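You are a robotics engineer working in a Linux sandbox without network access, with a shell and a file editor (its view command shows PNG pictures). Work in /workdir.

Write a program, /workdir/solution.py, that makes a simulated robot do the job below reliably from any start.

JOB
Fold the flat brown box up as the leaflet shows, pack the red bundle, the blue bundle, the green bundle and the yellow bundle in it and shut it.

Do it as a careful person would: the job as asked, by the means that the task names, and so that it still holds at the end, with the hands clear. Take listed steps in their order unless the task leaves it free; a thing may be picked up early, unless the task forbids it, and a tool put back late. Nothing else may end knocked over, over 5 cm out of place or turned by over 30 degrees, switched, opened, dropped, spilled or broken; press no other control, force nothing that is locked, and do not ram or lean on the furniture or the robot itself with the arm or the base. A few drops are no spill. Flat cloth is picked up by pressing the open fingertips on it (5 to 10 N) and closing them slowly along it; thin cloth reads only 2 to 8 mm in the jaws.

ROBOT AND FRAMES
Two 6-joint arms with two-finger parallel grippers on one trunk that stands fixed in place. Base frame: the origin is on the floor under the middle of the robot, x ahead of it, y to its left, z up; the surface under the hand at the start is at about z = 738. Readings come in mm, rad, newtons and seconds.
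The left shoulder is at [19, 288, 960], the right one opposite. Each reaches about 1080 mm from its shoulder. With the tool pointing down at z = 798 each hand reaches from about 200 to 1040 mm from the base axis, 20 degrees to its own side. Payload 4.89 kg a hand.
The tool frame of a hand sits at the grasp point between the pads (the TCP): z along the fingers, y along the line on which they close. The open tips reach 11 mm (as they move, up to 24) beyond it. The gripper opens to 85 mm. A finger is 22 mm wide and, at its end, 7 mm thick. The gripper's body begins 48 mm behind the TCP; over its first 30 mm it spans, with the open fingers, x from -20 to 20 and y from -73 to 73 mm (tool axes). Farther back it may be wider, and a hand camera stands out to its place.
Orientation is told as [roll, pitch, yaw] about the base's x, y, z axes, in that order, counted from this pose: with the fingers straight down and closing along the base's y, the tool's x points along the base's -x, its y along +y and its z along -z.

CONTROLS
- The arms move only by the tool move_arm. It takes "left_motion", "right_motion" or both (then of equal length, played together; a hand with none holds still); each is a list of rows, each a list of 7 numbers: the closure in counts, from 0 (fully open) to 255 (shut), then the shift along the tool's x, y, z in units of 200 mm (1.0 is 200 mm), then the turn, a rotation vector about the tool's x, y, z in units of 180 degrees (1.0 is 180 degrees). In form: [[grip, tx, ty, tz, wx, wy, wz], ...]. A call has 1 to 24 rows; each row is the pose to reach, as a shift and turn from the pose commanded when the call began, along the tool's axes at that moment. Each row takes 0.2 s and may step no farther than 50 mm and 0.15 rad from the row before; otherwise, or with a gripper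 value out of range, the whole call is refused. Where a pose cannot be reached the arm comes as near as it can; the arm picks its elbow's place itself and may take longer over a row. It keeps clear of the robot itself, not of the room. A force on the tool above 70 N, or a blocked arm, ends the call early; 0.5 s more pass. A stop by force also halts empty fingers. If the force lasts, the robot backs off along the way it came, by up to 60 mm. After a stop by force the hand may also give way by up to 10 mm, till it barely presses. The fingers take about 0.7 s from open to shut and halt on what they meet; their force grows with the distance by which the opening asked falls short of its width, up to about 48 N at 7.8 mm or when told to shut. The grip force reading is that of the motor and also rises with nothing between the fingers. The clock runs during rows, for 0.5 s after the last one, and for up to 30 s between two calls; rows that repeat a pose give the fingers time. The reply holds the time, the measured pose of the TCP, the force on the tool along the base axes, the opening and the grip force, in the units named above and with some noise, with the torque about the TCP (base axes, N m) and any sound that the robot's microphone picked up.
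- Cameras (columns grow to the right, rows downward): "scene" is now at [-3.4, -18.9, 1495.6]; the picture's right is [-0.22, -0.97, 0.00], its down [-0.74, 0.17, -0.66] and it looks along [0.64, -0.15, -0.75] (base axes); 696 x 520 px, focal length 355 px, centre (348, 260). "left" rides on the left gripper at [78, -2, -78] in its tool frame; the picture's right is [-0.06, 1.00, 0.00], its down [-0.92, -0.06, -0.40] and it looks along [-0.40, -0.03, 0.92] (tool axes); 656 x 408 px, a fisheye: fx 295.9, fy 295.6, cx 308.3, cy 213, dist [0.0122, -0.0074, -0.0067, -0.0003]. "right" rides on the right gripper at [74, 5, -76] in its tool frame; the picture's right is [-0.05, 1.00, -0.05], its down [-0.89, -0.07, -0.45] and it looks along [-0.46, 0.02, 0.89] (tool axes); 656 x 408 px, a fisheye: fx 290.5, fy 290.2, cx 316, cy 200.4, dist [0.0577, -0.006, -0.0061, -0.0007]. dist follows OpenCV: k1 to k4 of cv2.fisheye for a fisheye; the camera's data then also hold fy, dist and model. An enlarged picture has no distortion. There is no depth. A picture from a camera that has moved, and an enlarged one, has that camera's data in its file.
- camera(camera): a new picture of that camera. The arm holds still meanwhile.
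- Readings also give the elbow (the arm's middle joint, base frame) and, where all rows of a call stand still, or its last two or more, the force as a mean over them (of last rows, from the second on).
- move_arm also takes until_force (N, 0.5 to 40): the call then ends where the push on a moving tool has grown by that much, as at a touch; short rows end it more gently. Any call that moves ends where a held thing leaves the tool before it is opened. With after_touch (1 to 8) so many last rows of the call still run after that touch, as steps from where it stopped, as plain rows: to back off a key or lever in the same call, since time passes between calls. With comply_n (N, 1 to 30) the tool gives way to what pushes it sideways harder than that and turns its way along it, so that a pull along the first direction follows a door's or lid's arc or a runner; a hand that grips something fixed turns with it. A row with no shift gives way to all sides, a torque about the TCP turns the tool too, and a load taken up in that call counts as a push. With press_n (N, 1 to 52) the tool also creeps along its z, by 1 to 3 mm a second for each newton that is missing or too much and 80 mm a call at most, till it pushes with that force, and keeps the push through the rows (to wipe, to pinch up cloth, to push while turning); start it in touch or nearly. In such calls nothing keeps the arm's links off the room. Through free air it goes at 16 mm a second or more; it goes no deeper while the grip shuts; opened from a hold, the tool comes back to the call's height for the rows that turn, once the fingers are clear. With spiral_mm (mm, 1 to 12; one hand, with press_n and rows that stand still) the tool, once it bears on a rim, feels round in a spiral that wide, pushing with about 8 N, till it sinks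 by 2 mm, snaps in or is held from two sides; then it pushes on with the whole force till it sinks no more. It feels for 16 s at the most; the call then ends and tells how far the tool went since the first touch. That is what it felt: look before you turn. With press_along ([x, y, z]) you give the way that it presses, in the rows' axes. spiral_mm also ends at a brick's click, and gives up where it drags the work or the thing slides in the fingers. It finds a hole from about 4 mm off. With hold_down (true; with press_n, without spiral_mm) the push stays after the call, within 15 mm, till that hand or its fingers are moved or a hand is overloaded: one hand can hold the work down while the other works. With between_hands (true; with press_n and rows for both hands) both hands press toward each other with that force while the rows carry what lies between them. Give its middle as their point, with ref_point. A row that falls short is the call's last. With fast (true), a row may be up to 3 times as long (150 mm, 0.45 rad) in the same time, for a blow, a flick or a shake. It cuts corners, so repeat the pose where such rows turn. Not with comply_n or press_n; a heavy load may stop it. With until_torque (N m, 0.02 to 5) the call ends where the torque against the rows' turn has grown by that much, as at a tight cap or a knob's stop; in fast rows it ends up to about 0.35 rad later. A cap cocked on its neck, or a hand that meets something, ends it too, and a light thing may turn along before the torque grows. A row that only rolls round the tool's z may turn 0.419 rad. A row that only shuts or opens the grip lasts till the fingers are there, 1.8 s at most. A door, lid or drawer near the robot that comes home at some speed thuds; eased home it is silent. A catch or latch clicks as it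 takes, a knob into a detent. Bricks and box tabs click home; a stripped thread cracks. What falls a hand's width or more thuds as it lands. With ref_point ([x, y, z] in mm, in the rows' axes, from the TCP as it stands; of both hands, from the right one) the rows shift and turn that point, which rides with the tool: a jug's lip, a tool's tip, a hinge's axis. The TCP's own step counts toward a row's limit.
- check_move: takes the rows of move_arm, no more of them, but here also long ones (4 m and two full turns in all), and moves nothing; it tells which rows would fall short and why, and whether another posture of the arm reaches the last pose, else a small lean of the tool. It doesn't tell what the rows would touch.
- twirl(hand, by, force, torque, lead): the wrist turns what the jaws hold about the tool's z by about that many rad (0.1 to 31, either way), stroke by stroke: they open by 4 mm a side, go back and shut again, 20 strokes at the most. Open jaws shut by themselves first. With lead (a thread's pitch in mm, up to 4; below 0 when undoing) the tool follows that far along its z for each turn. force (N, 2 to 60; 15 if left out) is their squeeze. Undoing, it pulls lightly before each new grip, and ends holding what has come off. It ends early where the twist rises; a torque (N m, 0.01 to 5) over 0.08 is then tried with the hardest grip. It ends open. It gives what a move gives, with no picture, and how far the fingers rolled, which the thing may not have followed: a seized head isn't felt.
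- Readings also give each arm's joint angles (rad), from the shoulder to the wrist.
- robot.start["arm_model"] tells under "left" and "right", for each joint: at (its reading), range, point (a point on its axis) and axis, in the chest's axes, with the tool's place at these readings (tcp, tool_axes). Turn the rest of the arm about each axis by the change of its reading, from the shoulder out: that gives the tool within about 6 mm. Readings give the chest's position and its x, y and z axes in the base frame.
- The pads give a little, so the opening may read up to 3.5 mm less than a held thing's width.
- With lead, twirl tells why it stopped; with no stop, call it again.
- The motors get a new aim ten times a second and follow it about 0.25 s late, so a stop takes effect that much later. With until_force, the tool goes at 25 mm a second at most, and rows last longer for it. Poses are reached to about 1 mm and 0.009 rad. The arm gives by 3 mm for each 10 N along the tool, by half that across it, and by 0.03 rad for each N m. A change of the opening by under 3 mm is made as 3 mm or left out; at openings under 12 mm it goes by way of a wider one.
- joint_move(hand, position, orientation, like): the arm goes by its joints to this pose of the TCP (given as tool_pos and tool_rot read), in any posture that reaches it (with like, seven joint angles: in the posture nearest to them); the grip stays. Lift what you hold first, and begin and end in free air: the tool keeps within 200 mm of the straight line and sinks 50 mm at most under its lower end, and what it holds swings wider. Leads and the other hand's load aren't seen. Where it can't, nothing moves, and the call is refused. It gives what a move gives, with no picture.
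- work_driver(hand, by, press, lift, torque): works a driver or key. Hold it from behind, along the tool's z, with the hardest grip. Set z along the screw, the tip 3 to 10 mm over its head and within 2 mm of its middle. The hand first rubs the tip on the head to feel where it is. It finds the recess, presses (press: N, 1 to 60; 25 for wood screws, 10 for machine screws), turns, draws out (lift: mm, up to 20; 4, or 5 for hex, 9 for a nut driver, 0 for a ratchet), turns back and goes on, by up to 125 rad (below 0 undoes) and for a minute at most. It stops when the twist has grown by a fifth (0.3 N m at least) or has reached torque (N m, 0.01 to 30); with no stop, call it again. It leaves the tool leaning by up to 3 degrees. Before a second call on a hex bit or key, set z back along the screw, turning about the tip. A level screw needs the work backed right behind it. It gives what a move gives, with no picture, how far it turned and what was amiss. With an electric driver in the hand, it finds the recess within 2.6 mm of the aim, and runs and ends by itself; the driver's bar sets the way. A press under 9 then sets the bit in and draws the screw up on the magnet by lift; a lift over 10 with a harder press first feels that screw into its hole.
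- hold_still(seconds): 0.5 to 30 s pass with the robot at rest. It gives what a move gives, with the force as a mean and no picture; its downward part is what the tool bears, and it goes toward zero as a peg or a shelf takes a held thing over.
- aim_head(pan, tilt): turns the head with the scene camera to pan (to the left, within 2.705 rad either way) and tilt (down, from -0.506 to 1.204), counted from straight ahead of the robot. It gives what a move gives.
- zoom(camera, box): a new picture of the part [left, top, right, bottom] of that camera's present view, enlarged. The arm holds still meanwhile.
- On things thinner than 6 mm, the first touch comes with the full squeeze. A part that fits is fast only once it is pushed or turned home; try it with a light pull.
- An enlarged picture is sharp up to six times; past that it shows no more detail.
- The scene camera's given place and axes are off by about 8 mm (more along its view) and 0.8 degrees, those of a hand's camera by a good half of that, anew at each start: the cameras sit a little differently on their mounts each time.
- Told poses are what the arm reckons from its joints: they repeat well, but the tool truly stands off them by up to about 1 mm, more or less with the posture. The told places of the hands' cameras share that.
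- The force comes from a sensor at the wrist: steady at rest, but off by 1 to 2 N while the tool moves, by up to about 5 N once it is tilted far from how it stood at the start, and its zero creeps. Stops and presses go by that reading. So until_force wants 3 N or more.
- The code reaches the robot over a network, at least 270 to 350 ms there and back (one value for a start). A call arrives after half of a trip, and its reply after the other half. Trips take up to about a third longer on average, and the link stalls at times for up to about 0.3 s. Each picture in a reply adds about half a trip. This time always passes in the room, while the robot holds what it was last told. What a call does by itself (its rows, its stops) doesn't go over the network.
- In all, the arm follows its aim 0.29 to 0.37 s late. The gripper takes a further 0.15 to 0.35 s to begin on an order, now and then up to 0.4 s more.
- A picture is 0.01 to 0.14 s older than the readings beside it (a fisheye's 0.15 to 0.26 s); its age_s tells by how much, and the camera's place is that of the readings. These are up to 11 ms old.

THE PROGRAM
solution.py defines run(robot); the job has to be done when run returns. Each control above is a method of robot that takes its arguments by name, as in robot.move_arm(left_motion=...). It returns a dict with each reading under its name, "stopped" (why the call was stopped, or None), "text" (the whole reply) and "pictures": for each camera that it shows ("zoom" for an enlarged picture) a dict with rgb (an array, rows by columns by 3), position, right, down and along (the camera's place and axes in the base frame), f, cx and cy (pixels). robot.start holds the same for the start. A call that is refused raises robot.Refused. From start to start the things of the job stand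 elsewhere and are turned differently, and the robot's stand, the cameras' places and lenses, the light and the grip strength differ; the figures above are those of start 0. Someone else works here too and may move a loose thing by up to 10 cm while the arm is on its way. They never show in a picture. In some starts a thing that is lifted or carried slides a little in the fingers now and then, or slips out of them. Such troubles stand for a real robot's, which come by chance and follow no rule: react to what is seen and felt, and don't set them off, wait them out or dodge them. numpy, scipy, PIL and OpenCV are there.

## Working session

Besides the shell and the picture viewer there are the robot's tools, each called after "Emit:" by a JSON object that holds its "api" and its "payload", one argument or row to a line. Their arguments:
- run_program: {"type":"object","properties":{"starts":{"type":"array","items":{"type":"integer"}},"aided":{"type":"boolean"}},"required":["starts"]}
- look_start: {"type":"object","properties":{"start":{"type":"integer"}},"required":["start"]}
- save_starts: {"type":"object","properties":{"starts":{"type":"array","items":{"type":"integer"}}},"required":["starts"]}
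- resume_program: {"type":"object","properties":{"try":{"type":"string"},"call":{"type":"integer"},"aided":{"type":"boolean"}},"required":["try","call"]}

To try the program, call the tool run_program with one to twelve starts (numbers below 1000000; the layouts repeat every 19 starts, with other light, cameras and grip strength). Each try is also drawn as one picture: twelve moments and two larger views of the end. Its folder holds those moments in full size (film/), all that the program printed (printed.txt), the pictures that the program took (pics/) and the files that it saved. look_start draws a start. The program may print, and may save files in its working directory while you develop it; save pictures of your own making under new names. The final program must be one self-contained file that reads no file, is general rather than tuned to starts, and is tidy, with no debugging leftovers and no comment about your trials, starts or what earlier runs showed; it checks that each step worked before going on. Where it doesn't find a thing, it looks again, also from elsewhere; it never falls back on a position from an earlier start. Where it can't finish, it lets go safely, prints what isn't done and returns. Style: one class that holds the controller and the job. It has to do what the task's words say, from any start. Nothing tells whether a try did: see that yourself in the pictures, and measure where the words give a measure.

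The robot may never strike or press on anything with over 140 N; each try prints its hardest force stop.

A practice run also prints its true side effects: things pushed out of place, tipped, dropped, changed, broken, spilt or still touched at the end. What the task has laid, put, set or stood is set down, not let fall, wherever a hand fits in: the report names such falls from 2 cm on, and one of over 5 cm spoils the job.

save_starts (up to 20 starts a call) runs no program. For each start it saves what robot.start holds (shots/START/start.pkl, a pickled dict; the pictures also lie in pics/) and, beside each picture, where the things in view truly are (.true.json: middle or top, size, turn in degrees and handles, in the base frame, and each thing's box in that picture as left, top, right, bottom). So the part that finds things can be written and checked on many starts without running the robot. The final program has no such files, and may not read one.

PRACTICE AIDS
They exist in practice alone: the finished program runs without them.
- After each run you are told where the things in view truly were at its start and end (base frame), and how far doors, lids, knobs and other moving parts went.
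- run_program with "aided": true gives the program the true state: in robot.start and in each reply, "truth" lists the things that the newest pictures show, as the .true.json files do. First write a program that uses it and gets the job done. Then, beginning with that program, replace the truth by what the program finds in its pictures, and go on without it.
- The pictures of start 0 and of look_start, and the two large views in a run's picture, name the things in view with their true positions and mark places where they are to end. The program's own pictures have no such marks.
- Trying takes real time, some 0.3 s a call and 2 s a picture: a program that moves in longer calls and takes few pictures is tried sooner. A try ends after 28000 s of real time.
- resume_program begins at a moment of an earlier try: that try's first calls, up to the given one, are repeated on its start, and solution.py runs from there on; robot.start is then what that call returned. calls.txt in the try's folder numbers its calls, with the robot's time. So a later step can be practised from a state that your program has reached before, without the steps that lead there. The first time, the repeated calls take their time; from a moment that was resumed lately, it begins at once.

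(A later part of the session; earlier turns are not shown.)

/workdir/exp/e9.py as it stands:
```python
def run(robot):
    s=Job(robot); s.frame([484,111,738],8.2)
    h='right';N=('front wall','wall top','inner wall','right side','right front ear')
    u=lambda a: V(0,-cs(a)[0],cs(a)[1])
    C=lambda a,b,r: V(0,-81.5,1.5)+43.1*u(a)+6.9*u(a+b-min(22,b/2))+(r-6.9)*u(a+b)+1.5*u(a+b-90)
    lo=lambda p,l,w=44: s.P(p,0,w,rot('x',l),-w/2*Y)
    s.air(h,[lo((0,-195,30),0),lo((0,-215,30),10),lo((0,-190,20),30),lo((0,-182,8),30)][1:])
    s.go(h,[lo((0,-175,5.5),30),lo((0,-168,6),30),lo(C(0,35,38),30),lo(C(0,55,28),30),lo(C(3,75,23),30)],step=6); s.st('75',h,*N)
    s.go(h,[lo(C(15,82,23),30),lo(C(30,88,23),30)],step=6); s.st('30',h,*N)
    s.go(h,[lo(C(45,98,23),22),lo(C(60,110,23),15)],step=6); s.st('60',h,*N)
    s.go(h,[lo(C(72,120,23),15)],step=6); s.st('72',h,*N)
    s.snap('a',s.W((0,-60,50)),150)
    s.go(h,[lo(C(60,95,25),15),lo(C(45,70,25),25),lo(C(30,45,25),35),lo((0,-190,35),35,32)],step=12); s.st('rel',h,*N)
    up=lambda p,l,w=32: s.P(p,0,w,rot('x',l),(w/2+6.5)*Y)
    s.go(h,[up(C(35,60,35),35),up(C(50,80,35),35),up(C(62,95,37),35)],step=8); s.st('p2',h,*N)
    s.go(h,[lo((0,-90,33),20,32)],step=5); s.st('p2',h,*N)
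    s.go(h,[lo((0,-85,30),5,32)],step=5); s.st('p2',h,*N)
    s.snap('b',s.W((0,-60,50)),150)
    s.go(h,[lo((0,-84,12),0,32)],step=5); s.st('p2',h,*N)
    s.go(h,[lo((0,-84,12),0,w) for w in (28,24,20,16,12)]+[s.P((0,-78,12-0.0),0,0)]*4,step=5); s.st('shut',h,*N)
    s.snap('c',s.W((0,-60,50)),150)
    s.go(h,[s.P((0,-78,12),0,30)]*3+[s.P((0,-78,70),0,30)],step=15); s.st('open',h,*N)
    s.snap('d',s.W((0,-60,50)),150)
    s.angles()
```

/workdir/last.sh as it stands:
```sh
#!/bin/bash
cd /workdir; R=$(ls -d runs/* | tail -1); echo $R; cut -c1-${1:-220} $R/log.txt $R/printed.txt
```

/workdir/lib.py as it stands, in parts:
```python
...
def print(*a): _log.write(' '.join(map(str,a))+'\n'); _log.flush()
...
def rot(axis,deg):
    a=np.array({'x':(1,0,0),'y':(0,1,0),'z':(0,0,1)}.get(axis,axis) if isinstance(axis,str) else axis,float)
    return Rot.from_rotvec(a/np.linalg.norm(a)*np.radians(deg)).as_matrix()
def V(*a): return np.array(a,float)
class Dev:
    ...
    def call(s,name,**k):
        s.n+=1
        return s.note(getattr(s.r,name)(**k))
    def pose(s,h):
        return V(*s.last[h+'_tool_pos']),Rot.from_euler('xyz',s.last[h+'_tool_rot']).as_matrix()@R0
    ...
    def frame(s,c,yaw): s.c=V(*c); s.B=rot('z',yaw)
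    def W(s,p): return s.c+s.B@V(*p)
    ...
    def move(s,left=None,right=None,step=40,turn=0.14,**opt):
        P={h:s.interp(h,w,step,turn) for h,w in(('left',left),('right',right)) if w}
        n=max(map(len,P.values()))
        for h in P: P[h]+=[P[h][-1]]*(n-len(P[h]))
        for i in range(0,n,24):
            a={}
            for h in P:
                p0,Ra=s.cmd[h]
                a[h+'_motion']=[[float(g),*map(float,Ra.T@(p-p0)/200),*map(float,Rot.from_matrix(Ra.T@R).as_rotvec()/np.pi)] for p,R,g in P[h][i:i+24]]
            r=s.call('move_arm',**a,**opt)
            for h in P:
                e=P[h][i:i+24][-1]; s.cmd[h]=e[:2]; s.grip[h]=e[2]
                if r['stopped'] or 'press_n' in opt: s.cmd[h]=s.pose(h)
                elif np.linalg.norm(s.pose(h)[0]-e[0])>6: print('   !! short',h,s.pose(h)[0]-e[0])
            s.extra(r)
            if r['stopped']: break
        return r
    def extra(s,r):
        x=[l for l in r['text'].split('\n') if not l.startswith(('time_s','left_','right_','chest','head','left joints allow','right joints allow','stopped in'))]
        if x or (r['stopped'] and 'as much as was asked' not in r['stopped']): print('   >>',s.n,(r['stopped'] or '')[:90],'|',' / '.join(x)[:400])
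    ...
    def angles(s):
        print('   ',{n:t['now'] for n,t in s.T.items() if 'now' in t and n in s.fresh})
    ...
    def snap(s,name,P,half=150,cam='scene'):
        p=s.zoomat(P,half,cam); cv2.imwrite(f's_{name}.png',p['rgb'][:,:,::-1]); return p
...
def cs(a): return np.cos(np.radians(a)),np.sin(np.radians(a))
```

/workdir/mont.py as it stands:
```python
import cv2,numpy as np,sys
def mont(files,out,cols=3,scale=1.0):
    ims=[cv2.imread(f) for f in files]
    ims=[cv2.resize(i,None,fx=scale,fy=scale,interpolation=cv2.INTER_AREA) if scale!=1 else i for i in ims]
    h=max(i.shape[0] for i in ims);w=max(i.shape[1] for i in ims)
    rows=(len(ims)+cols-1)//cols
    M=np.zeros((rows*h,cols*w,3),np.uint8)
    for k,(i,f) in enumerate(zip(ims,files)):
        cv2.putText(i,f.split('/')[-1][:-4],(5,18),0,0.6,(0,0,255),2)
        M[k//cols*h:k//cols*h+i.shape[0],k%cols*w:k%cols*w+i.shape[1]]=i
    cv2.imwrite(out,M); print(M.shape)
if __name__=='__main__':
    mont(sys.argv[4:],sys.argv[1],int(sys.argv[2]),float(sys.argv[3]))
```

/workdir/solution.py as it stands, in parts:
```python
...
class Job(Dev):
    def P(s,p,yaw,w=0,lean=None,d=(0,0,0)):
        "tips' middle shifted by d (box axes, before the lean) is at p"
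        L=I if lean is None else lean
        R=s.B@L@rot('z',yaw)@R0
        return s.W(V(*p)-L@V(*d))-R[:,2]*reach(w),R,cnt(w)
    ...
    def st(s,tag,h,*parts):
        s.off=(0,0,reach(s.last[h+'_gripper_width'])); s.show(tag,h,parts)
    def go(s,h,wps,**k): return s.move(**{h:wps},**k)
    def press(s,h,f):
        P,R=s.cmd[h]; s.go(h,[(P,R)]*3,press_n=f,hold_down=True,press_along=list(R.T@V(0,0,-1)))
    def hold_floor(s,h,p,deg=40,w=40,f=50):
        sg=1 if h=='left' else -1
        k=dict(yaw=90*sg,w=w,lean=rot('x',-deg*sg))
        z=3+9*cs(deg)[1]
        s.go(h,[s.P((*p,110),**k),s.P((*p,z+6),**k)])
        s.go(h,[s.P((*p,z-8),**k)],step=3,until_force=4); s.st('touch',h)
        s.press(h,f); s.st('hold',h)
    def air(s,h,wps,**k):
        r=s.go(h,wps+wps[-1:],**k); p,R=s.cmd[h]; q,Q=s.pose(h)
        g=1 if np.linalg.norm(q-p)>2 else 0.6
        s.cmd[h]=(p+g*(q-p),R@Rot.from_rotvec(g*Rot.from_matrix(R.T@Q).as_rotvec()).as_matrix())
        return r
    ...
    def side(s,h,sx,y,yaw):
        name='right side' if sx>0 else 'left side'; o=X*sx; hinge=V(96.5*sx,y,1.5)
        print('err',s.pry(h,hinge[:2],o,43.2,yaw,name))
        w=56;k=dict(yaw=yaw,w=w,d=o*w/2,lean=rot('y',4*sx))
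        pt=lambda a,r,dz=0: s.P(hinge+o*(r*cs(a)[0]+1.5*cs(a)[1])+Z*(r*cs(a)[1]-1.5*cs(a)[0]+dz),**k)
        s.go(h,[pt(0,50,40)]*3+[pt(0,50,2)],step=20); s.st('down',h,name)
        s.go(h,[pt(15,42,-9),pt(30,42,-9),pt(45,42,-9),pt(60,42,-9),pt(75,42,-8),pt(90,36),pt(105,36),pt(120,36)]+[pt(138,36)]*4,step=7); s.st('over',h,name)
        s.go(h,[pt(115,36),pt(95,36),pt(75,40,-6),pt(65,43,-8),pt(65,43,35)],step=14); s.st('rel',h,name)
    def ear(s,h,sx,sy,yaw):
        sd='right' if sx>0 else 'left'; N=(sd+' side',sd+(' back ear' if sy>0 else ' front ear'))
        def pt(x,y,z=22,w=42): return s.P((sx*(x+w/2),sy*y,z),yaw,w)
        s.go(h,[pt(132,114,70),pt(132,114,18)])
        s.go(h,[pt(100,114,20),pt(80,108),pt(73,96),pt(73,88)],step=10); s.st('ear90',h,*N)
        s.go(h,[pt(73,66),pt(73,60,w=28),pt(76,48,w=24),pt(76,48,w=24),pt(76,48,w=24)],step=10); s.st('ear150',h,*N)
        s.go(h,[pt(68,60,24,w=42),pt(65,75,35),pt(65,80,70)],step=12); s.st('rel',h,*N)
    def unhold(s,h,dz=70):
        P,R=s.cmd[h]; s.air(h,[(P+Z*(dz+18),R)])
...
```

```bash
cd /workdir
python3 - <<'E'
s=open('steps.py').read()
a=s.index("        s.go(h,[pt(15,42,-9)"); b=s.index("    def ear(")
s=s[:a]+'''        s.go(h,[pt(15,42,-9),pt(30,42,-9),pt(45,42,-9),pt(60,42,-9),pt(75,42,-8),pt(90,35),pt(105,35),pt(120,35),pt(140,35),pt(163,35)],step=8); s.st('over',h,name)
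        s.call('hold_still',seconds=7); s.st('over',h,name,name[:-4]+'back ear')
        s.go(h,[pt(140,35),pt(115,36),pt(95,36),pt(75,40,-6),pt(65,43,-8),pt(65,43,35)],step=14); s.st('rel',h,name)
'''+s[b:]
s=s.replace("        w=56;k=dict","        s.track()\n        w=56;k=dict")
s+='''    def track(s):
        M={'right side':(96.5,0),'left side':(-96.5,0),'front wall':(0,-81.5),'back wall':(0,81.5)}
        A=[(0,0)];Bp=[s.T['flat brown box']['centre'][:2]]
        for n,m in M.items():
            if n in s.fresh: A.append(m);Bp.append(s.T[n]['pivot'][:2])
        if 'lid' in s.fresh and abs(s.T['back wall']['now'])<2 and abs(s.T['lid']['now'])<2:
            A+=[(0,124.6),(0,201)];Bp+=[s.T['lid']['pivot'][:2],s.T['lid']['centre'][:2]]
        if len(A)<3: print('   track: too few'); return
        A=np.array(A)@[1,1j];Bp=np.array(Bp)@[1,1j]
        e=np.vdot(A-A.mean(),Bp-Bp.mean());e/=abs(e);c=Bp.mean()-e*A.mean()
        s.frame([c.real,c.imag,s.c[2] if hasattr(s,'c') else s.T['flat brown box']['foot_top_z'][0]],np.degrees(np.angle(e))); print('   track',s.c,round(np.degrees(np.angle(e)),2),len(A))
    def true_side(s,h,sx,y):
        pt=lambda x,z: s.P((sx*(x-21),y,z),-90,42)
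        s.go(h,[pt(116,62),pt(116,30),pt(100,30),pt(94,30),pt(94,30),pt(110,30),pt(110,70)],step=15); s.st('true',h,'right side' if sx>0 else 'left side')
'''
open('steps.py','w').write(s)
E
cat > exp/e11.py <<'E'
def run(robot):
    s=Job(robot); s.frame([480.7,110.7,738],8.75)
    s.press('right',50); s.st('hold','right')
    s.side('left',1,35,-90)
    s.go('left',[s.P((80,100,80),-90),s.P((-100,100,80),-90)])
    s.side('left',-1,35,-90)
    s.ear('left',-1,1,-90)
    s.go('left',[s.P((-60,110,80),-90,42)])
    s.ear('left',1,1,-90)
    s.unhold('right')
    s.move(left=[s.P((40,130,130),-90,40),s.P((20,130,130),0,40),s.P((0,100,130),90,40,rot('x',-40))],right=[s.P((0,-150,120),-90,42)])
    s.hold_floor('left',(0,25)); s.track()
    s.air('right',[s.P((-100,-114,80),-90,42)])
    s.ear('right',-1,-1,-90); s.true_side('right',-1,-50)
    s.go('right',[s.P((-90,-110,80),-90,42),s.P((60,-110,80),-90,42)])
    s.ear('right',1,-1,-90); s.true_side('right',1,-50)
    s.angles()
    s.air('right',[s.P((80,-130,80),-90,0),s.P((0,-190,80),0,0)]); s.track()
    print('CALLS',s.n)
    front(s)
E
cat > exp/front.py <<'E'
def front(s):
    h='right';N=('front wall','wall top','inner wall','right side','right front ear','left front ear')
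    hinge=V(0,-124.6,0);o=-Y;r=47.9;k=dict(yaw=0,d=-6.5*o);top=75
    s.air(h,[s.P(hinge+o*(r+6)+Z*70,**k),s.P(hinge+o*(r+6)+Z*6,**k)])
    q=r-7
    s.go(h,[s.P(hinge+o*(r+4),**k),s.P(hinge+o*r-Z*0.3,**k)]+[s.P(hinge+o*q-Z*0.8,**k)]*3,step=4); s.st('edge',h,*N)
    s.go(h,[s.P(hinge+o*(r*cs(a)[0]+(q-r)*min(1,(100-a)/55))+Z*((r-3-a/15)*cs(a)[1]-0.8),**k) for a in (11,22,33,45,60,75)],step=9); s.st('pried',h,*N)
    s.call('hold_still',seconds=3)
    s.go(h,[s.P(hinge+o*(r+8)+Z*35,**k)],step=10); s.st('rel',h,*N); s.track()
    u=lambda a: V(0,-cs(a)[0],cs(a)[1]); H=V(0,-81.5,1.5)
    C=lambda a,b,r: H+43.1*u(a)+6.9*u(a+b-min(30,b/2))+(r-6.9)*u(a+b)+1.5*u(a+b-90)
    F=lambda a,r: H+r*u(a)+1.5*u(a-90)
    lo=lambda p,l,w=64: s.P(p,0,w,rot('x',l),-w/2*Y)
    s.air(h,[lo((0,-215,45),10),lo((0,-180,20),30),lo((0,-170,8),30)])
    s.go(h,[lo((0,-160,5.5),30),lo((0,-136,6),30),lo(F(15,50),30),lo(F(30,46),30)],step=6); s.st('30',h,*N)
    s.go(h,[lo(F(45,42),30),lo(F(60,38),30),lo(F(75,36),30),lo(F(90,36),30)],step=6); s.st('90',h,*N)
    s.snap('a',s.W((0,-60,50)),150)
    s.call('hold_still',seconds=2)
    s.go(h,[lo(F(60,38),30),lo(F(30,45),35),lo((0,-170,25),35),lo((0,-185,45),35,34)],step=12); s.st('rel',h,*N)
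    up=lambda p,l,w=34: s.P(p,0,w,rot('x',l),(w/2+6.5)*Y)
    s.go(h,[up(C(50,40,38),35),up(C(65,55,38),35),up(C(80,65,38),35)],step=8); s.st('p2',h,*N)
    s.go(h,[up(C(88,90,37),20)],step=5); s.st('p2',h,*N)
    s.go(h,[lo((0,-85,30),5,34)],step=5); s.st('p2',h,*N)
    s.snap('b',s.W((0,-60,50)),150)
    s.go(h,[lo((0,-84,22),0,30),lo((0,-84,16),0,24)],step=3); s.st('p2',h,*N)
    s.go(h,[lo((0,-83.5,12),0,w) for w in (20,16,12)]+[s.P((0,-78,12-0.0),0,0)]*4,step=5); s.st('shut',h,*N)
    s.snap('c',s.W((0,-60,50)),150)
    s.go(h,[s.P((0,-78,12),0,30)]*3+[s.P((0,-78,70),0,30),s.P((0,-200,100),0,30)],step=25); s.st('open',h,*N)
    s.snap('d',s.W((0,-60,50)),150)
    s.angles()
E
sed -i 's/o+=f. | {n}={s.T\[n\].get("now")}.+/o+=f'"'"' {"".join(x[0] for x in n.split())}={s.T[n].get("now")}'"'"'+/' lib.py; grep -n 'get("now")' lib.py
cat lib.py steps.py exp/front.py exp/e11.py > solution.py
```

```text
74:            if n in s.T: o+=f' {"".join(x[0] for x in n.split())}={s.T[n].get("now")}'+('' if n in s.fresh else '?')
```

Emit:
{"api": "resume_program", "payload": {
  "try": "017_start0",
  "call": 4,
  "aided": true
}}

```text
start 0: the program ran to its end; ended at 190 s after 67 calls; force stops 1, the hardest at 77 N; side effects: flat box is still touched; picture: runs/024_start0/film.png
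truly, at the start (base frame, mm): flat brown box middle [481.0, 111.0, 740.0], turned 9.0 degrees; red bundle middle [639.0, -168.0, 751.0], turned -31.0 degrees; flat brown box inside top [481.0, 112.0, 741.0], turned 9.0 degrees; blue bundle middle [487.0, -483.0, 751.0], turned 57.0 degrees; green bundle middle [707.0, -208.0, 751.0], turned 173.0 degrees; yellow bundle middle [696.0, -357.0, 751.0], turned 179.0 degrees; flat brown box right side middle [598.0, 129.0, 740.0], turned to 0.0 degrees (shut 90.0, open 0.0); leaflet middle [783.0, 136.0, 871.0], turned -97.0 degrees; flat brown box right front ear middle [613.0, 25.0, 740.0], turned to -0.0 degrees (shut 90.0, open 0.0); flat brown box right back ear middle [582.0, 230.0, 740.0], turned to 0.0 degrees (shut 90.0, open 0.0); flat brown box front wall middle [497.0, 9.0, 740.0], turned to -0.0 degrees (shut 90.0, open 0.0); flat brown box back wall middle [465.0, 213.0, 740.0], turned to -0.0 degrees (shut 90.0, open 0.0); flat brown box wall top middle [500.0, -16.0, 740.0], turned to -0.0 degrees (shut 90.0, open 0.0); flat brown box inner wall middle [504.0, -40.0, 740.0], turned to 0.0 degrees (shut 90.0, open 0.0); flat brown box right lid wing middle [557.0, 329.0, 740.0], turned to 0.0 degrees (shut 90.0, open 0.0); flat brown box left side middle [364.0, 93.0, 740.0], turned to 0.0 degrees (shut 90.0, open 0.0)
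truly, at the end (base frame, mm): flat brown box middle [482.0, 118.0, 740.0], turned 7.0 degrees; red bundle middle [639.0, -168.0, 751.0], turned -31.0 degrees; flat brown box inside top [481.0, 120.0, 741.0], turned 7.0 degrees; blue bundle middle [487.0, -483.0, 751.0], turned 57.0 degrees; green bundle middle [707.0, -208.0, 751.0], turned 173.0 degrees; yellow bundle middle [696.0, -357.0, 751.0], turned 179.0 degrees; flat brown box back wall middle [468.0, 221.0, 740.0], turned to 0.0 degrees (shut 90.0, open 0.0); flat brown box right back ear middle [543.0, 209.0, 762.0], turned to 81.5 degrees (shut 90.0, open 0.0); flat brown box left back ear middle [400.0, 190.0, 760.0], turned to 81.4 degrees (shut 90.0, open 0.0); flat brown box right side middle [578.0, 131.0, 761.0], turned to 88.8 degrees (shut 90.0, open 0.0); flat brown box left side middle [387.0, 106.0, 761.0], turned to 91.9 degrees (shut 90.0, open 0.0); flat brown box inner wall middle [501.0, -33.0, 740.0], turned to 0.0 degrees (shut 90.0, open 0.0); flat brown box right front ear middle [562.0, 45.0, 762.0], turned to 80.4 degrees (shut 90.0, open 0.0); flat brown box front wall middle [495.0, 16.0, 740.0], turned to 0.0 degrees (shut 90.0, open 0.0); flat brown box wall top middle [498.0, -9.0, 740.0], turned to -0.0 degrees (shut 90.0, open 0.0); flat brown box lid middle [456.0, 318.0, 740.0], turned to -0.0 degrees (shut 90.0, open 0.0)
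truly, parts that move: flat brown box right side turns from 90 (shut) to 0 (open) degrees: 0 at the start, 0 to 150.8 on the way, 88.8 at the end; flat brown box right front ear turns from 90 (shut) to 0 (open) degrees: -0 at the start, -45.3 to 152.4 on the way, 80.4 at the end; flat brown box right back ear turns from 90 (shut) to 0 (open) degrees: 0 at the start, -45.3 to 153.9 on the way, 81.5 at the end; flat brown box front wall turns from 90 (shut) to 0 (open) degrees: -0 at the start, -0 to -0 on the way, 0 at the end; flat brown box back wall turns from 90 (shut) to 0 (open) degrees: -0 at the start, -0 to -0 on the way, 0 at the end; flat brown box wall top turns from 90 (shut) to 0 (open) degrees: -0 at the start, -0 to 0.7 on the way, -0 at the end; flat brown box inner wall turns from 90 (shut) to 0 (open) degrees: 0 at the start, 0 to 0.8 on the way, 0 at the end; flat brown box right lid wing turns from 90 (shut) to 0 (open) degrees: 0 at the start, 0 to 0 on the way, 0 at the end
```

```bash
cd /workdir && ./last.sh 170 | grep -v 'short\|ear90'; R=$(ls -d runs/* | tail -1); python3 mont.py tmp/m.png 2 0.7 $R/s_*.png
```

```text
runs/024_start0
[1] hold t=10.4 r [ 0.5 -4.9  9.6] F[-5.5 -1.2 39.8] w41.0 box[0.3 0.3 2. ] 9.0 t0
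[3] edge t=17.1 l [143.9  35.    0.9] F[18.9 -2.9  0.2] w0.0 rs=1.2 box[0.3 0.3 2. ] 9.0 t0
[4] pried t=19.3 l [129.8  35.   31.5] F[13.5  0.7  6.7] w0.0 rs=48.2 box[0.3 0.3 2. ] 9.0 t0
[5] rel t=21.5 l [154.2  35.2  27.4] F[-0.5 -0.5 -0.8] w0.0 rs=20.4 box[0.3 0.3 2. ] 9.0 t0
err 18.634395531983706
   track [480.8 110.8 738. ] 8.91 5
[6] down t=23.6 l [118.2  35.1   3.7] F[0.4 0.1 0.7] w56.2 rs=20.4 box[0.2 0.2 2. ] 9.0 t0
[7] over t=28.6 l [40.2 35.  23.5] F[ 6.4  2.  16.8] w57.2 rs=143.0 box[0.2 0.2 2. ] 9.0 t0
[8] over t=36.5 l [38.2 35.1 20.3] F[ 3.6  0.8 10.2] w56.9 rs=150.8 rbe=-45.3 box[0.2 0.2 2. ] 9.0 t0
[9] rel t=39.5 l [87.7 35.1 77.1] F[-0.1  0.5 -0.5] w56.2 rs=88.4 box[0.2 0.2 2. ] 9.0 t0
[12] edge t=46.8 l [-142.4   35.4   -0.9] F[-16.6   2.9   5.7] w0.0 ls=-0.0 box[1.2 0.  2. ] 9.0 t0
[13] pried t=49.0 l [-128.6   36.2   29. ] F[-16.1   1.9   7.7] w0.0 ls=44.8 box[ 3.2 -0.3  2. ] 8.0 t0
[14] rel t=51.2 l [-154.    35.8   26.7] F[ 0.4 -0.2 -0.9] w0.0 ls=18.6 box[ 3.2 -0.3  2. ] 8.0 t0
err 16.961386869912115
   track [483.6 111.  738. ] 8.23 5
[15] down t=53.4 l [-118.1   35.2    3.4] F[ 0.7 -0.1  0.6] w56.5 ls=18.6 box[ 0.4 -0.1  2. ] 8.0 t0
[16] over t=58.3 l [-38.1  35.2  22.5] F[-10.1   1.8  20.4] w58.0 ls=146.2 box[ 0.4 -0.1  2. ] 8.0 t0
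[17] over t=66.2 l [-36.   35.2  18.2] F[-2.3  1.5  8.3] w56.9 ls=155.7 lbe=-62.7 box[ 0.4 -0.1  2. ] 8.0 t0
[18] rel t=69.2 l [-88.1  35.6  76.4] F[-0.1 -0.6 -1.3] w56.5 ls=91.7 box[ 0.4 -0.1  2. ] 8.0 t0
[21] ear150 t=77.0 l [-88.1  48.3  21.4] F[1.  0.5 0.3] w24.5 ls=87.0 lbe=154.0 box[ 0.4 -0.1  2. ] 8.0 t0
[22] rel t=79.3 l [-85.5  80.1  69.4] F[-0.2  0.4 -0.7] w42.5 ls=83.7 lbe=81.6 box[ 0.4 -0.1  2. ] 8.0 t0
[26] ear150 t=88.8 l [88.3 48.  21.8] F[-0.1  0.7 -0.6] w24.5 rs=86.8 rbe=153.9 box[ 0.4 -0.1  2. ] 8.0 t0
[27] rel t=91.2 l [86.5 79.6 70.1] F[ 0.3 -0.1 -0.7] w42.5 rs=81.2 rbe=81.6 box[ 0.4 -0.1  2. ] 8.0 t0
   >> 28 stopped in row 4 (right hand): the held thing left the tool; the commanded pose is now the | 
[32] touch t=104.6 l [ 0.5 24.8 10.1] F[-0.7 -1.1  1.3] w39.2 box[-0.7 -0.9  2. ] 8.0 t0
[33] hold t=106.2 l [ 1.1 24.7  9.1] F[-5.2 -1.8 46.1] w41.0 box[-0.7 -0.9  2. ] 8.0 t0
   track [482.8 110.5 738. ] 8.22 7
   >> 35 stopped in row 4 (right hand): the force on the tool passed its limit at 77 N (the reading | stops so far: 1, the hardest at 77 N
   >> 36  | stops so far: 1, the hardest at 77 N
   >> 37  | stops so far: 1, the hardest at 77 N
[37] ear150 t=117.2 r [-88.9 -48.9  22.2] F[0.3 0.2 0.5] w24.1 ls=86.1 lfe=-26.1 box[0.3 0.4 2. ] 8.0 t0
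   >> 38  | stops so far: 1, the hardest at 77 N
[38] rel t=119.6 r [-87.1 -80.9  69.3] F[ 0.3 -0.5 -0.3] w42.1 ls=86.1 lfe=-26.1 box[0.3 0.4 2. ] 8.0 t0
   >> 39  | stops so far: 1, the hardest at 77 N
[39] true t=123.6 r [-90.2 -50.7  69.7] F[-0.7 -0.6  0.5] w42.1 ls=91.9 box[1.3 0.3 2. ] 8.0 t0
   >> 40  | stops so far: 1, the hardest at 77 N
   >> 41  | stops so far: 1, the hardest at 77 N
   >> 42  | stops so far: 1, the hardest at 77 N
   >> 43  | stops so far: 1, the hardest at 77 N
[43] ear150 t=133.2 r [ 87.3 -49.5  21.7] F[-0.4 -0.4 -0.1] w24.1 rs=89.6 rfe=152.4 box[1.3 0.3 2. ] 8.0 t0
   >> 44  | stops so far: 1, the hardest at 77 N
[44] rel t=135.6 r [ 84.8 -80.8  69.9] F[ 0.   0.2 -0.1] w42.1 rs=81.5 rfe=80.5 box[1.3 0.3 2. ] 8.0 t0
   >> 45  | stops so far: 1, the hardest at 77 N
[45] true t=139.6 r [ 87.8 -51.   70. ] F[-0.4 -0.7 -0.4] w42.1 rs=88.9 box[-0.7  0.6  2. ] 8.0 t0
    {'front wall': 0.0, 'wall top': 0.0, 'left side': 91.9, 'right side': 88.9, 'back wall': 0.0, 'inner wall': 0.0, 'right front ear': 80.5, 'left back ear': 81.5, 'righ
   >> 46  | stops so far: 1, the hardest at 77 N
   track [482. 111. 738.] 7.72 5
CALLS 46
   >> 47  | stops so far: 1, the hardest at 77 N
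   >> 48  | stops so far: 1, the hardest at 77 N
[48] edge t=148.0 r [   0.  -174.     0.2] F[-0.3 -7.2  3.4] w0.0 fw=-0.0 wt=0.0 iw=-0.0 rs=88.9 rfe=80.5 lfe=-26.1 box[0.5 4.  2. ] 7.0 t0
   >> 49  | stops so far: 1, the hardest at 77 N
[49] pried t=150.6 r [  -0.2 -140.4   37.3] F[ 0.5 -1.   0.2] w0.0 fw=0.0 wt=0.7 iw=0.8 rs=88.9 rfe=80.4 lfe=-26.1 box[1.1 7.9 2. ] 7.0 t0
   >> 51  | stops so far: 1, the hardest at 77 N
[51] rel t=156.4 r [  -0.4 -186.7   35.5] F[ 0.1 -0.   0. ] w0.0 fw=0.0 wt=0.7 iw=0.8 rs=88.9 rfe=80.4 lfe=-26.1 box[1.1 7.9 2. ] 7.0 t0
   track [481.6 118.6 738. ] 7.45 5
   >> 52  | stops so far: 1, the hardest at 77 N
   >> 53  | stops so far: 1, the hardest at 77 N
[53] 30 t=162.2 r [  0.  -94.2  39.3] F[-0.2 -0.8 -1.1] w64.1 fw=0.0 wt=-0.0 iw=0.0 rs=88.9 rfe=80.4 lfe=-26.1 box[ 0.3 -0.6  2. ] 7.0 t0
   >> 54  | stops so far: 1, the hardest at 77 N
[54] 90 t=164.9 r [ -0.3 -55.4  53.6] F[-0.4 -0.  -0.6] w64.1 fw=0.0 wt=-0.0 iw=0.0 rs=88.9 rfe=80.4 lfe=-26.1 box[ 0.3 -0.6  2. ] 7.0 t0
   >> 58  | stops so far: 1, the hardest at 77 N
[58] rel t=172.5 r [  -0.3 -171.1   54.6] F[-0.3  0.  -1.5] w33.8 fw=0.0 wt=-0.0 iw=0.0 rs=88.9 rfe=80.4 lfe=-26.1 box[ 0.3 -0.6  2. ] 7.0 t0
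   >> 59  | stops so far: 1, the hardest at 77 N
[59] p2 t=176.1 r [ -0.2 -80.6  55.5] F[-0.7 -1.  -0.6] w33.8 fw=0.0 wt=-0.0 iw=0.0 rs=88.8 rfe=80.4 lfe=-26.1 box[ 0.3 -0.6  2. ] 7.0 t0
   >> 60  | stops so far: 1, the hardest at 77 N
[60] p2 t=177.8 r [ -0.2 -69.1  42.8] F[-0.4  0.2 -0.6] w33.8 fw=0.0 wt=-0.0 iw=0.0 rs=88.8 rfe=80.4 lfe=-26.1 box[ 0.3 -0.6  2. ] 7.0 t0
   >> 61  | stops so far: 1, the hardest at 77 N
[61] p2 t=179.4 r [ -0.4 -68.4  31.1] F[ 0.1 -1.  -0.1] w33.8 fw=0.0 wt=-0.0 iw=0.0 rs=88.8 rfe=80.4 lfe=-26.2 box[ 0.3 -0.6  2. ] 7.0 t0
   >> 63  | stops so far: 1, the hardest at 77 N
[63] p2 t=182.3 r [  0.2 -71.7  15.5] F[-0.  -0.1  0.2] w24.1 fw=0.0 wt=-0.0 iw=0.0 rs=88.8 rfe=80.4 lfe=-26.2 box[ 0.3 -0.6  2. ] 7.0 t0
   >> 64  | stops so far: 1, the hardest at 77 N
[64] shut t=184.8 r [  0.4 -77.1  11.9] F[0.2 0.1 0.4] w0.0 fw=0.0 wt=-0.0 iw=0.0 rs=88.8 rfe=80.4 lfe=-26.2 box[ 0.3 -0.6  2. ] 7.0 t0
   >> 66  | stops so far: 1, the hardest at 77 N
[66] open t=189.1 r [   0.  -200.1  100. ] F[-0.1 -0.6 -0.5] w29.9 fw=0.0 wt=-0.0 iw=0.0 rs=88.8 rfe=80.4 lfe=-26.2? box[ 0.3 -0.6  2. ] 7.0 t0
    {'front wall': 0.0, 'wall top': -0.0, 'left side': 91.9, 'right side': 88.8, 'back wall': 0.0, 'inner wall': 0.0, 'right front ear': 80.4, 'left back ear': 81.4, 'rig
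(728, 974, 3)
```

View /workdir/tmp/m.png

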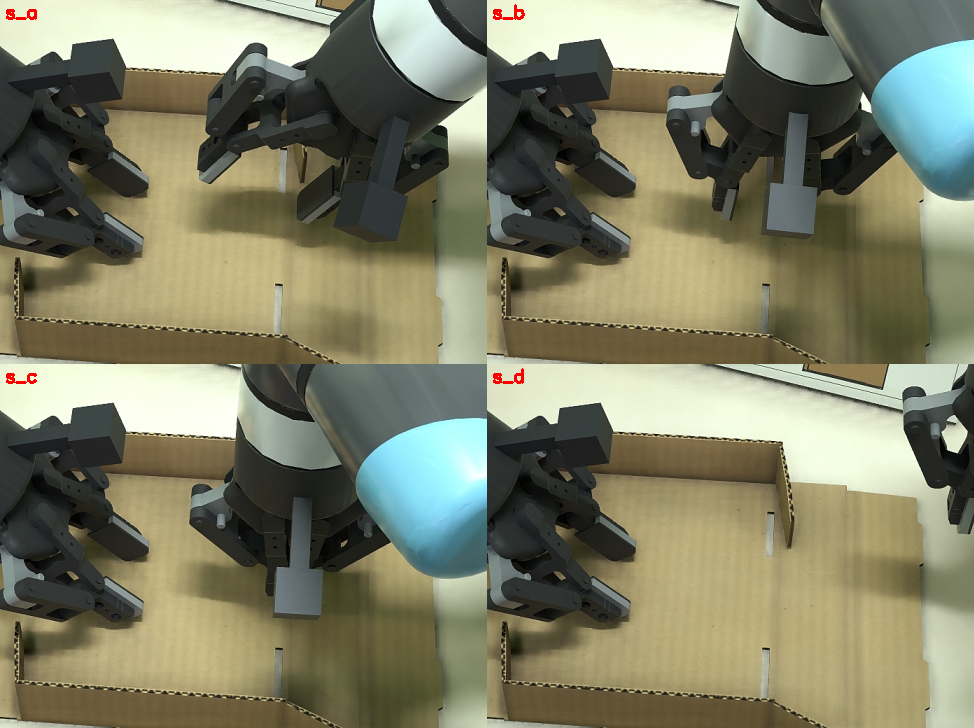

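```bash
cd /workdir && python3 - <<'E'
s=open('steps.py').read()
s=s.replace("s.go(h,[pt(132,114,70),pt(132,114,18)])","s.go(h,[pt(150,130,70),pt(150,130,20),pt(140,116,20)])").replace("pt(163,35)","pt(159,35)")
open('steps.py','w').write(s)
s=open('lib.py').read()
a=s.index("        for i in range(0,n,24):"); b=s.index("    def extra")
s=s[:a]+'''        i=0
        while i<n:
            a={}
            for h in P:
                p0,Ra=s.cmd[h]
                a[h+'_motion']=[[float(g),*map(float,Ra.T@(p-p0)/200),*map(float,Rot.from_matrix(Ra.T@R).as_rotvec()/np.pi)] for p,R,g in P[h][i:i+24]]
            r=s.call('move_arm',**a,**opt)
            for h in P:
                e=P[h][i:i+24][-1]; s.cmd[h]=e[:2]; s.grip[h]=e[2]
                if r['stopped'] or 'press_n' in opt: s.cmd[h]=s.pose(h)
                elif np.linalg.norm(s.pose(h)[0]-e[0])>12: print('   !! short',h,s.pose(h)[0]-e[0])
            s.extra(r)
            if r['stopped'] and 'held thing left' in r['stopped']: i+=int(r['stopped'].split()[3]); continue
            if r['stopped']:
                assert 'until_force' in opt or 'until_torque' in opt, r['stopped']
                break
            i+=24
        return r
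'''+s[b:]
s=s.replace("'stopped in'))","'stopped in','stops so far'))")
open('lib.py','w').write(s)
s=open('exp/e11.py').read()
a=s.index("    s.press('right',50)");b=s.index("    s.air('right',[s.P((-100,-114,80)")
open('exp/e11b.py','w').write(s[:a]+"    s.track()\n"+s[b:])
E
cat lib.py steps.py exp/front.py exp/e11b.py > solution.py; sed -n 36,38p runs/024_start0/calls.txt
```

```text
36 104.6 s move_arm
37 106.2 s move_arm
38 108.9 s move_arm
```

Emit:
{"api": "resume_program", "payload": {
  "try": "024_start0",
  "call": 37,
  "aided": true
}}

```text
start 0: the program ran to its end; ended at 190 s after 34 calls; force stops 0; side effects: flat box is still touched; picture: runs/025_start0/film.png
truly, at the start (base frame, mm): flat brown box middle [481.0, 111.0, 740.0], turned 9.0 degrees; red bundle middle [639.0, -168.0, 751.0], turned -31.0 degrees; flat brown box inside top [481.0, 112.0, 741.0], turned 9.0 degrees; blue bundle middle [487.0, -483.0, 751.0], turned 57.0 degrees; green bundle middle [707.0, -208.0, 751.0], turned 173.0 degrees; yellow bundle middle [696.0, -357.0, 751.0], turned 179.0 degrees; flat brown box right side middle [598.0, 129.0, 740.0], turned to 0.0 degrees (shut 90.0, open 0.0); leaflet middle [783.0, 136.0, 871.0], turned -97.0 degrees; flat brown box right front ear middle [613.0, 25.0, 740.0], turned to -0.0 degrees (shut 90.0, open 0.0); flat brown box right back ear middle [582.0, 230.0, 740.0], turned to 0.0 degrees (shut 90.0, open 0.0); flat brown box front wall middle [497.0, 9.0, 740.0], turned to -0.0 degrees (shut 90.0, open 0.0); flat brown box back wall middle [465.0, 213.0, 740.0], turned to -0.0 degrees (shut 90.0, open 0.0); flat brown box wall top middle [500.0, -16.0, 740.0], turned to -0.0 degrees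 (shut 90.0, open 0.0); flat brown box inner wall middle [504.0, -40.0, 740.0], turned to 0.0 degrees (shut 90.0, open 0.0); flat brown box right lid wing middle [557.0, 329.0, 740.0], turned to 0.0 degrees (shut 90.0, open 0.0); flat brown box left side middle [364.0, 93.0, 740.0], turned to 0.0 degrees (shut 90.0, open 0.0)
truly, at the end (base frame, mm): flat brown box middle [484.0, 111.0, 740.0], turned 8.0 degrees; red bundle middle [639.0, -168.0, 751.0], turned -31.0 degrees; flat brown box inside top [484.0, 113.0, 741.0], turned 8.0 degrees; blue bundle middle [487.0, -483.0, 751.0], turned 57.0 degrees; green bundle middle [707.0, -208.0, 751.0], turned 173.0 degrees; yellow bundle middle [696.0, -357.0, 751.0], turned 179.0 degrees; flat brown box back wall middle [470.0, 214.0, 740.0], turned to 0.0 degrees (shut 90.0, open 0.0); flat brown box right back ear middle [545.0, 203.0, 762.0], turned to 81.6 degrees (shut 90.0, open 0.0); flat brown box left back ear middle [400.0, 182.0, 762.0], turned to 81.5 degrees (shut 90.0, open 0.0); flat brown box right side middle [580.0, 125.0, 761.0], turned to 87.4 degrees (shut 90.0, open 0.0); flat brown box left side middle [387.0, 98.0, 761.0], turned to 87.4 degrees (shut 90.0, open 0.0); flat brown box wall top middle [499.0, 4.0, 777.0], turned to 28.2 degrees (shut 90.0, open 0.0); flat brown box inner wall middle [496.0, 22.0, 791.0], turned to 70.0 degrees (shut 90.0, open 0.0); flat brown box front wall middle [497.0, 17.0, 757.0], turned to 52.1 degrees (shut 90.0, open 0.0); flat brown box left front ear middle [425.0, 22.0, 762.0], turned to 85.2 degrees (shut 90.0, open 0.0); flat brown box lid middle [456.0, 311.0, 740.0], turned to -0.0 degrees (shut 90.0, open 0.0)
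truly, parts that move: flat brown box right side turns from 90 (shut) to 0 (open) degrees: 0 at the start, 0 to 150.8 on the way, 87.4 at the end; flat brown box right front ear turns from 90 (shut) to 0 (open) degrees: -0 at the start, -45.3 to 154 on the way, 85.2 at the end; flat brown box right back ear turns from 90 (shut) to 0 (open) degrees: 0 at the start, -45.3 to 153.9 on the way, 81.6 at the end; flat brown box front wall turns from 90 (shut) to 0 (open) degrees: -0 at the start, -0.1 to 90.7 on the way, 52.1 at the end; flat brown box back wall turns from 90 (shut) to 0 (open) degrees: -0 at the start, -0 to -0 on the way, 0 at the end; flat brown box wall top turns from 90 (shut) to 0 (open) degrees: -0 at the start, -0 to 57 on the way, 28.2 at the end; flat brown box inner wall turns from 90 (shut) to 0 (open) degrees: 0 at the start, 0 to 122.6 on the way, 70 at the end; flat brown box right lid wing turns from 90 (shut) to 0 (open) degrees: 0 at the start, 0 to 0 on the way, -0 at the end
```

```bash
cd /workdir && ./last.sh 170 | grep -v 'short\|ear90'; R=$(ls -d runs/* | tail -1); python3 mont.py tmp/m.png 2 0.7 $R/s_*.png
```

```text
runs/025_start0
   track [482.8 110.5 738. ] 8.22 7
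[4] ear150 t=116.5 r [-88.2 -48.4  21.8] F[ 0.3 -0.6  0. ] w24.1 ls=87.2 lfe=154.4 box[ 0.1 -0.6  2. ] 8.0 t0
[5] rel t=118.9 r [-86.  -79.7  69.4] F[-0.6  0.1 -0.8] w42.1 ls=83.5 lfe=81.7 box[ 0.1 -0.6  2. ] 8.0 t0
[6] true t=122.8 r [-89.  -50.1  70.1] F[ 0.1 -0.  -0.3] w42.1 ls=92.1 box[ 0.1 -0.6  2. ] 8.0 t0
[10] ear150 t=132.9 r [ 88.  -48.3  21.4] F[-0.5 -0.6  0.2] w24.1 rs=87.8 rfe=154.0 box[0.3 0.4 2. ] 8.0 t0
[11] rel t=135.3 r [ 85.8 -79.8  69.3] F[-0.1 -0.7 -0.6] w42.1 rs=81.2 rfe=81.5 box[0.3 0.4 2. ] 8.0 t0
[12] true t=139.3 r [ 88.8 -50.2  69.7] F[-0.4 -0.  -0.6] w42.1 rs=88.9 box[0.3 0.4 2. ] 8.0 t0
    {'back wall': 0.0, 'right back ear': 81.6, 'left back ear': 81.6, 'right side': 88.9, 'left side': 92.1, 'inner wall': -0.0, 'wall top': 0.0, 'front wall': -0.0, 'rig
   track [483.4 110.6 738. ] 8.08 5
CALLS 13
[15] edge t=147.8 r [   0.6 -176.8    0.2] F[  1.5 -15.2   6. ] w0.0 fw=-0.0 wt=-0.0 iw=-0.0 rs=88.9 rfe=81.4 lfe=81.7 box[-0.3  0.5  2. ] 8.0 t0
[16] pried t=150.4 r [   0.5 -142.    41.8] F[-0.6 -6.4 10.6] w0.0 fw=-0.1 wt=11.9 iw=69.7 rs=88.9 rfe=81.4 lfe=81.7 box[-0.3  0.5  2. ] 8.0 t0
[18] rel t=156.2 r [  -0.4 -186.6   34.9] F[0.1 0.1 0.2] w0.0 fw=-0.0 wt=4.6 iw=38.4 rs=88.9 rfe=81.4 lfe=81.7 box[-0.3  0.5  2. ] 8.0 t0
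   track [483.4 111.2 738. ] 8.06 5
[20] 30 t=161.9 r [  0.1 -99.1  40.8] F[ -2.1 -15.3   2.6] w65.5 fw=21.8 wt=11.3 iw=52.4 rs=88.9 rfe=81.4 lfe=81.8 box[ 0.6 -0.3  2. ] 8.0 t0
[21] 90 t=164.7 r [  0.4 -58.1  55.6] F[ 1.5 -7.4  2.5] w65.9 fw=90.7 wt=8.2 iw=39.7 rs=84.8 rfe=90.6 lfe=90.2 box[ 0.6 -0.3  2. ] 8.0 t0
[25] rel t=172.3 r [  -0.5 -171.    54.8] F[-0.6 -0.3 -0.9] w33.8 fw=39.0 wt=2.4 iw=29.9 rs=84.8 rfe=81.4 lfe=81.7 box[0.7 0.7 2. ] 8.0 t0
[26] p2 t=175.8 r [ -0.2 -80.9  56.3] F[-0.  -1.6  0.7] w33.8 fw=84.4 wt=8.7 iw=51.1 rs=83.6 rfe=88.6 lfe=88.8 box[0.7 0.7 2. ] 8.0 t0
[27] p2 t=177.7 r [  0.5 -69.3  45.3] F[-0.2 -1.5  4.9] w33.8 fw=90.7 wt=16.5 iw=75.0 rs=83.6 rfe=91.1 lfe=90.5 box[0.7 0.7 2. ] 8.0 t0
[28] p2 t=179.2 r [  0.2 -67.7  34.3] F[ 0.4 -0.8  4.6] w33.8 fw=90.6 wt=16.3 iw=103.3 rs=83.6 rfe=91.0 lfe=90.4 box[0.7 0.7 2. ] 8.0 t0
[30] p2 t=182.1 r [  0.3 -70.   22.4] F[-1.6  1.1 11.9] w26.3 fw=89.8 wt=21.6 iw=121.3 rs=84.6 rfe=89.5 lfe=89.6 box[0.7 0.7 2. ] 8.0 t0
[31] shut t=185.1 r [  0.8 -78.2  14.8] F[-0.  -2.3  6.3] w9.4 fw=90.7 wt=56.5 iw=122.6 rs=87.2 rfe=90.0 lfe=90.0 box[ 0.6 -0.3  2. ] 8.0 t0
[33] open t=189.8 r [  -0.8 -200.3  100.7] F[ 0.2 -0.2 -0.8] w29.9 fw=52.1 wt=28.2 iw=70.0 rs=87.4 rfe=85.2 lfe=85.2 box[ 0.6 -0.3  2. ] 8.0 t0
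    {'back wall': 0.0, 'right back ear': 81.6, 'left back ear': 81.5, 'right side': 87.4, 'left side': 87.4, 'inner wall': 70.0, 'wall top': 28.2, 'front wall': 52.1, 'li
(728, 974, 3)
```

View /workdir/tmp/m.png

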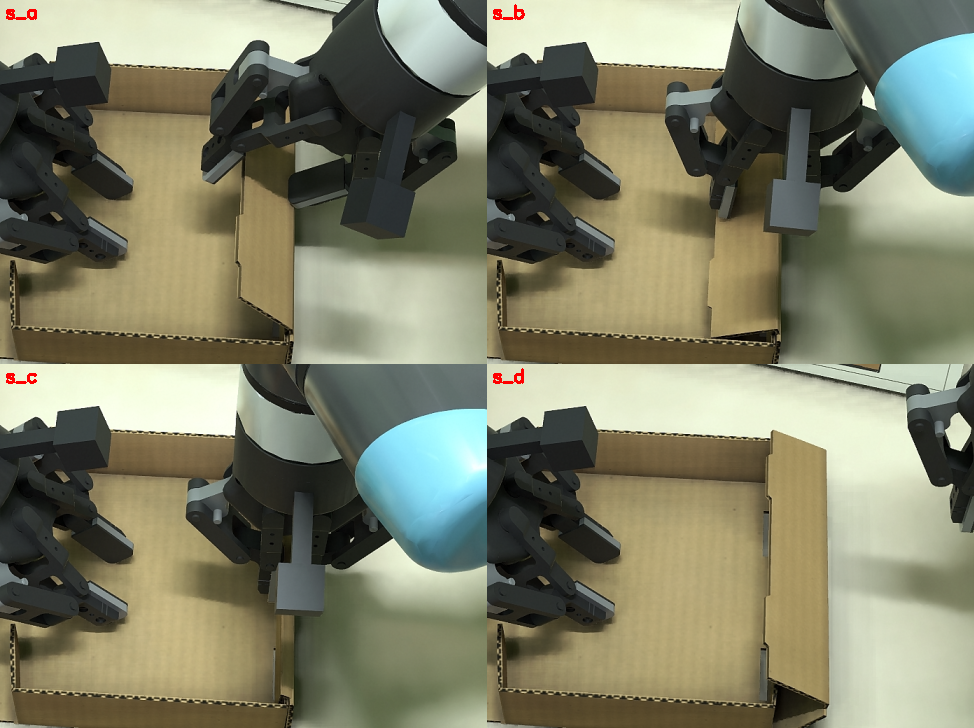

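```bash
cd /workdir && python3 - <<'E'
s=open('exp/front.py').read()
s=s.replace("def front(s):","def front(s,skip=False):")
s=s.replace("    s.air(h,[s.P(hinge+o*(r+6)+Z*70","    if not skip: s.air(h,[s.P(hinge+o*(r+6)+Z*70")
s=s.replace("(q-r)*min(1,(100-a)/55))+Z*((r-3-a/15)*cs(a)[1]-0.8),**k) for a in (11,22,33,45,60,75)]","(q-r)*(1-a/105))+Z*((r-2)*cs(a)[1]-0.8),**k) for a in (11,22,33,44)]")
s=s.replace("lo((0,-180,20),30),lo((0,-170,8),30)]","lo((0,-190,20),30),lo((0,-182,8),30)]")
s=s.replace("[lo((0,-160,5.5),30),lo((0,-136,6),30),lo(F(15,50),30),lo(F(30,46),30)]","[lo((0,-175,5.5),30),lo((0,-168,6),30),lo(C(0,35,38),30),lo(C(12,45,26),30),lo(F(35,56),30)]")
s=s.replace("[lo(F(45,42),30),lo(F(60,38),30),lo(F(75,36),30),lo(F(90,36),30)]","[lo(F(50,48),30),lo(F(65,40),30),lo(F(78,36),30),lo(F(88,36),30)]")
s=s.replace("up(C(50,40,38),35),up(C(65,55,38),35),up(C(80,65,38),35)]","up(C(40,20,36),35),up(C(60,35,36),35),up(C(85,45,34),35),up(C(88,65,32),30)]").replace("up(C(88,90,37),20)","up(C(88,90,34),20)")
open('exp/front.py','w').write(s)
E
cat > exp/e12.py <<'E'
def run(robot):
    s=Job(robot); s.frame([483.4,110.6,738],8.08)
    front(s,True)
E
cat lib.py steps.py exp/front.py exp/e12.py > solution.py
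```

```text
(no output)
```

Emit:
{"api": "resume_program", "payload": {
  "try": "025_start0",
  "call": 51,
  "aided": true
}}

```text
start 0: the program ran to its end; ended at 190 s after 20 calls; force stops 0; side effects: flat box is still touched; picture: runs/026_start0/film.png
truly, at the start (base frame, mm): flat brown box middle [481.0, 111.0, 740.0], turned 9.0 degrees; red bundle middle [639.0, -168.0, 751.0], turned -31.0 degrees; flat brown box inside top [481.0, 112.0, 741.0], turned 9.0 degrees; blue bundle middle [487.0, -483.0, 751.0], turned 57.0 degrees; green bundle middle [707.0, -208.0, 751.0], turned 173.0 degrees; yellow bundle middle [696.0, -357.0, 751.0], turned 179.0 degrees; flat brown box right side middle [598.0, 129.0, 740.0], turned to 0.0 degrees (shut 90.0, open 0.0); leaflet middle [783.0, 136.0, 871.0], turned -97.0 degrees; flat brown box right front ear middle [613.0, 25.0, 740.0], turned to -0.0 degrees (shut 90.0, open 0.0); flat brown box right back ear middle [582.0, 230.0, 740.0], turned to 0.0 degrees (shut 90.0, open 0.0); flat brown box front wall middle [497.0, 9.0, 740.0], turned to -0.0 degrees (shut 90.0, open 0.0); flat brown box back wall middle [465.0, 213.0, 740.0], turned to -0.0 degrees (shut 90.0, open 0.0); flat brown box wall top middle [500.0, -16.0, 740.0], turned to -0.0 degrees (shut 90.0, open 0.0); flat brown box inner wall middle [504.0, -40.0, 740.0], turned to 0.0 degrees (shut 90.0, open 0.0); flat brown box right lid wing middle [557.0, 329.0, 740.0], turned to 0.0 degrees (shut 90.0, open 0.0); flat brown box left side middle [364.0, 93.0, 740.0], turned to 0.0 degrees (shut 90.0, open 0.0)
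truly, at the end (base frame, mm): flat brown box middle [484.0, 111.0, 740.0], turned 8.0 degrees; red bundle middle [639.0, -168.0, 751.0], turned -31.0 degrees; flat brown box inside top [484.0, 113.0, 741.0], turned 8.0 degrees; blue bundle middle [487.0, -483.0, 751.0], turned 57.0 degrees; green bundle middle [707.0, -208.0, 751.0], turned 173.0 degrees; yellow bundle middle [696.0, -357.0, 751.0], turned 179.0 degrees; flat brown box back wall middle [470.0, 214.0, 740.0], turned to 0.0 degrees (shut 90.0, open 0.0); flat brown box right back ear middle [547.0, 203.0, 764.0], turned to 81.6 degrees (shut 90.0, open 0.0); flat brown box left back ear middle [399.0, 182.0, 763.0], turned to 81.5 degrees (shut 90.0, open 0.0); flat brown box inner wall middle [501.0, -8.0, 799.0], turned to 4.8 degrees (shut 90.0, open 0.0); flat brown box right side middle [582.0, 125.0, 761.0], turned to 83.6 degrees (shut 90.0, open 0.0); flat brown box left side middle [387.0, 98.0, 761.0], turned to 85.2 degrees (shut 90.0, open 0.0); flat brown box wall top middle [499.0, 2.0, 776.0], turned to 11.1 degrees (shut 90.0, open 0.0); flat brown box front wall middle [497.0, 17.0, 757.0], turned to 50.7 degrees (shut 90.0, open 0.0); flat brown box left front ear middle [424.0, 21.0, 763.0], turned to 83.2 degrees (shut 90.0, open 0.0); flat brown box right front ear middle [567.0, 40.0, 764.0], turned to 81.9 degrees (shut 90.0, open 0.0)
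truly, parts that move: flat brown box right side turns from 90 (shut) to 0 (open) degrees: 0 at the start, 0 to 91.5 on the way, 83.6 at the end; flat brown box right front ear turns from 90 (shut) to 0 (open) degrees: -0 at the start, -20.5 to 154 on the way, 81.9 at the end; flat brown box right back ear turns from 90 (shut) to 0 (open) degrees: 0 at the start, 0 to 81.6 on the way, 81.6 at the end; flat brown box front wall turns from 90 (shut) to 0 (open) degrees: -0 at the start, -0 to 90.5 on the way, 50.7 at the end; flat brown box back wall turns from 90 (shut) to 0 (open) degrees: -0 at the start, -0 to -0 on the way, 0 at the end; flat brown box wall top turns from 90 (shut) to 0 (open) degrees: -0 at the start, -0 to 27.1 on the way, 11.1 at the end; flat brown box inner wall turns from 90 (shut) to 0 (open) degrees: 0 at the start, -0.1 to 16 on the way, 4.8 at the end; flat brown box right lid wing turns from 90 (shut) to 0 (open) degrees: 0 at the start, 0 to 0 on the way, 0 at the end
```

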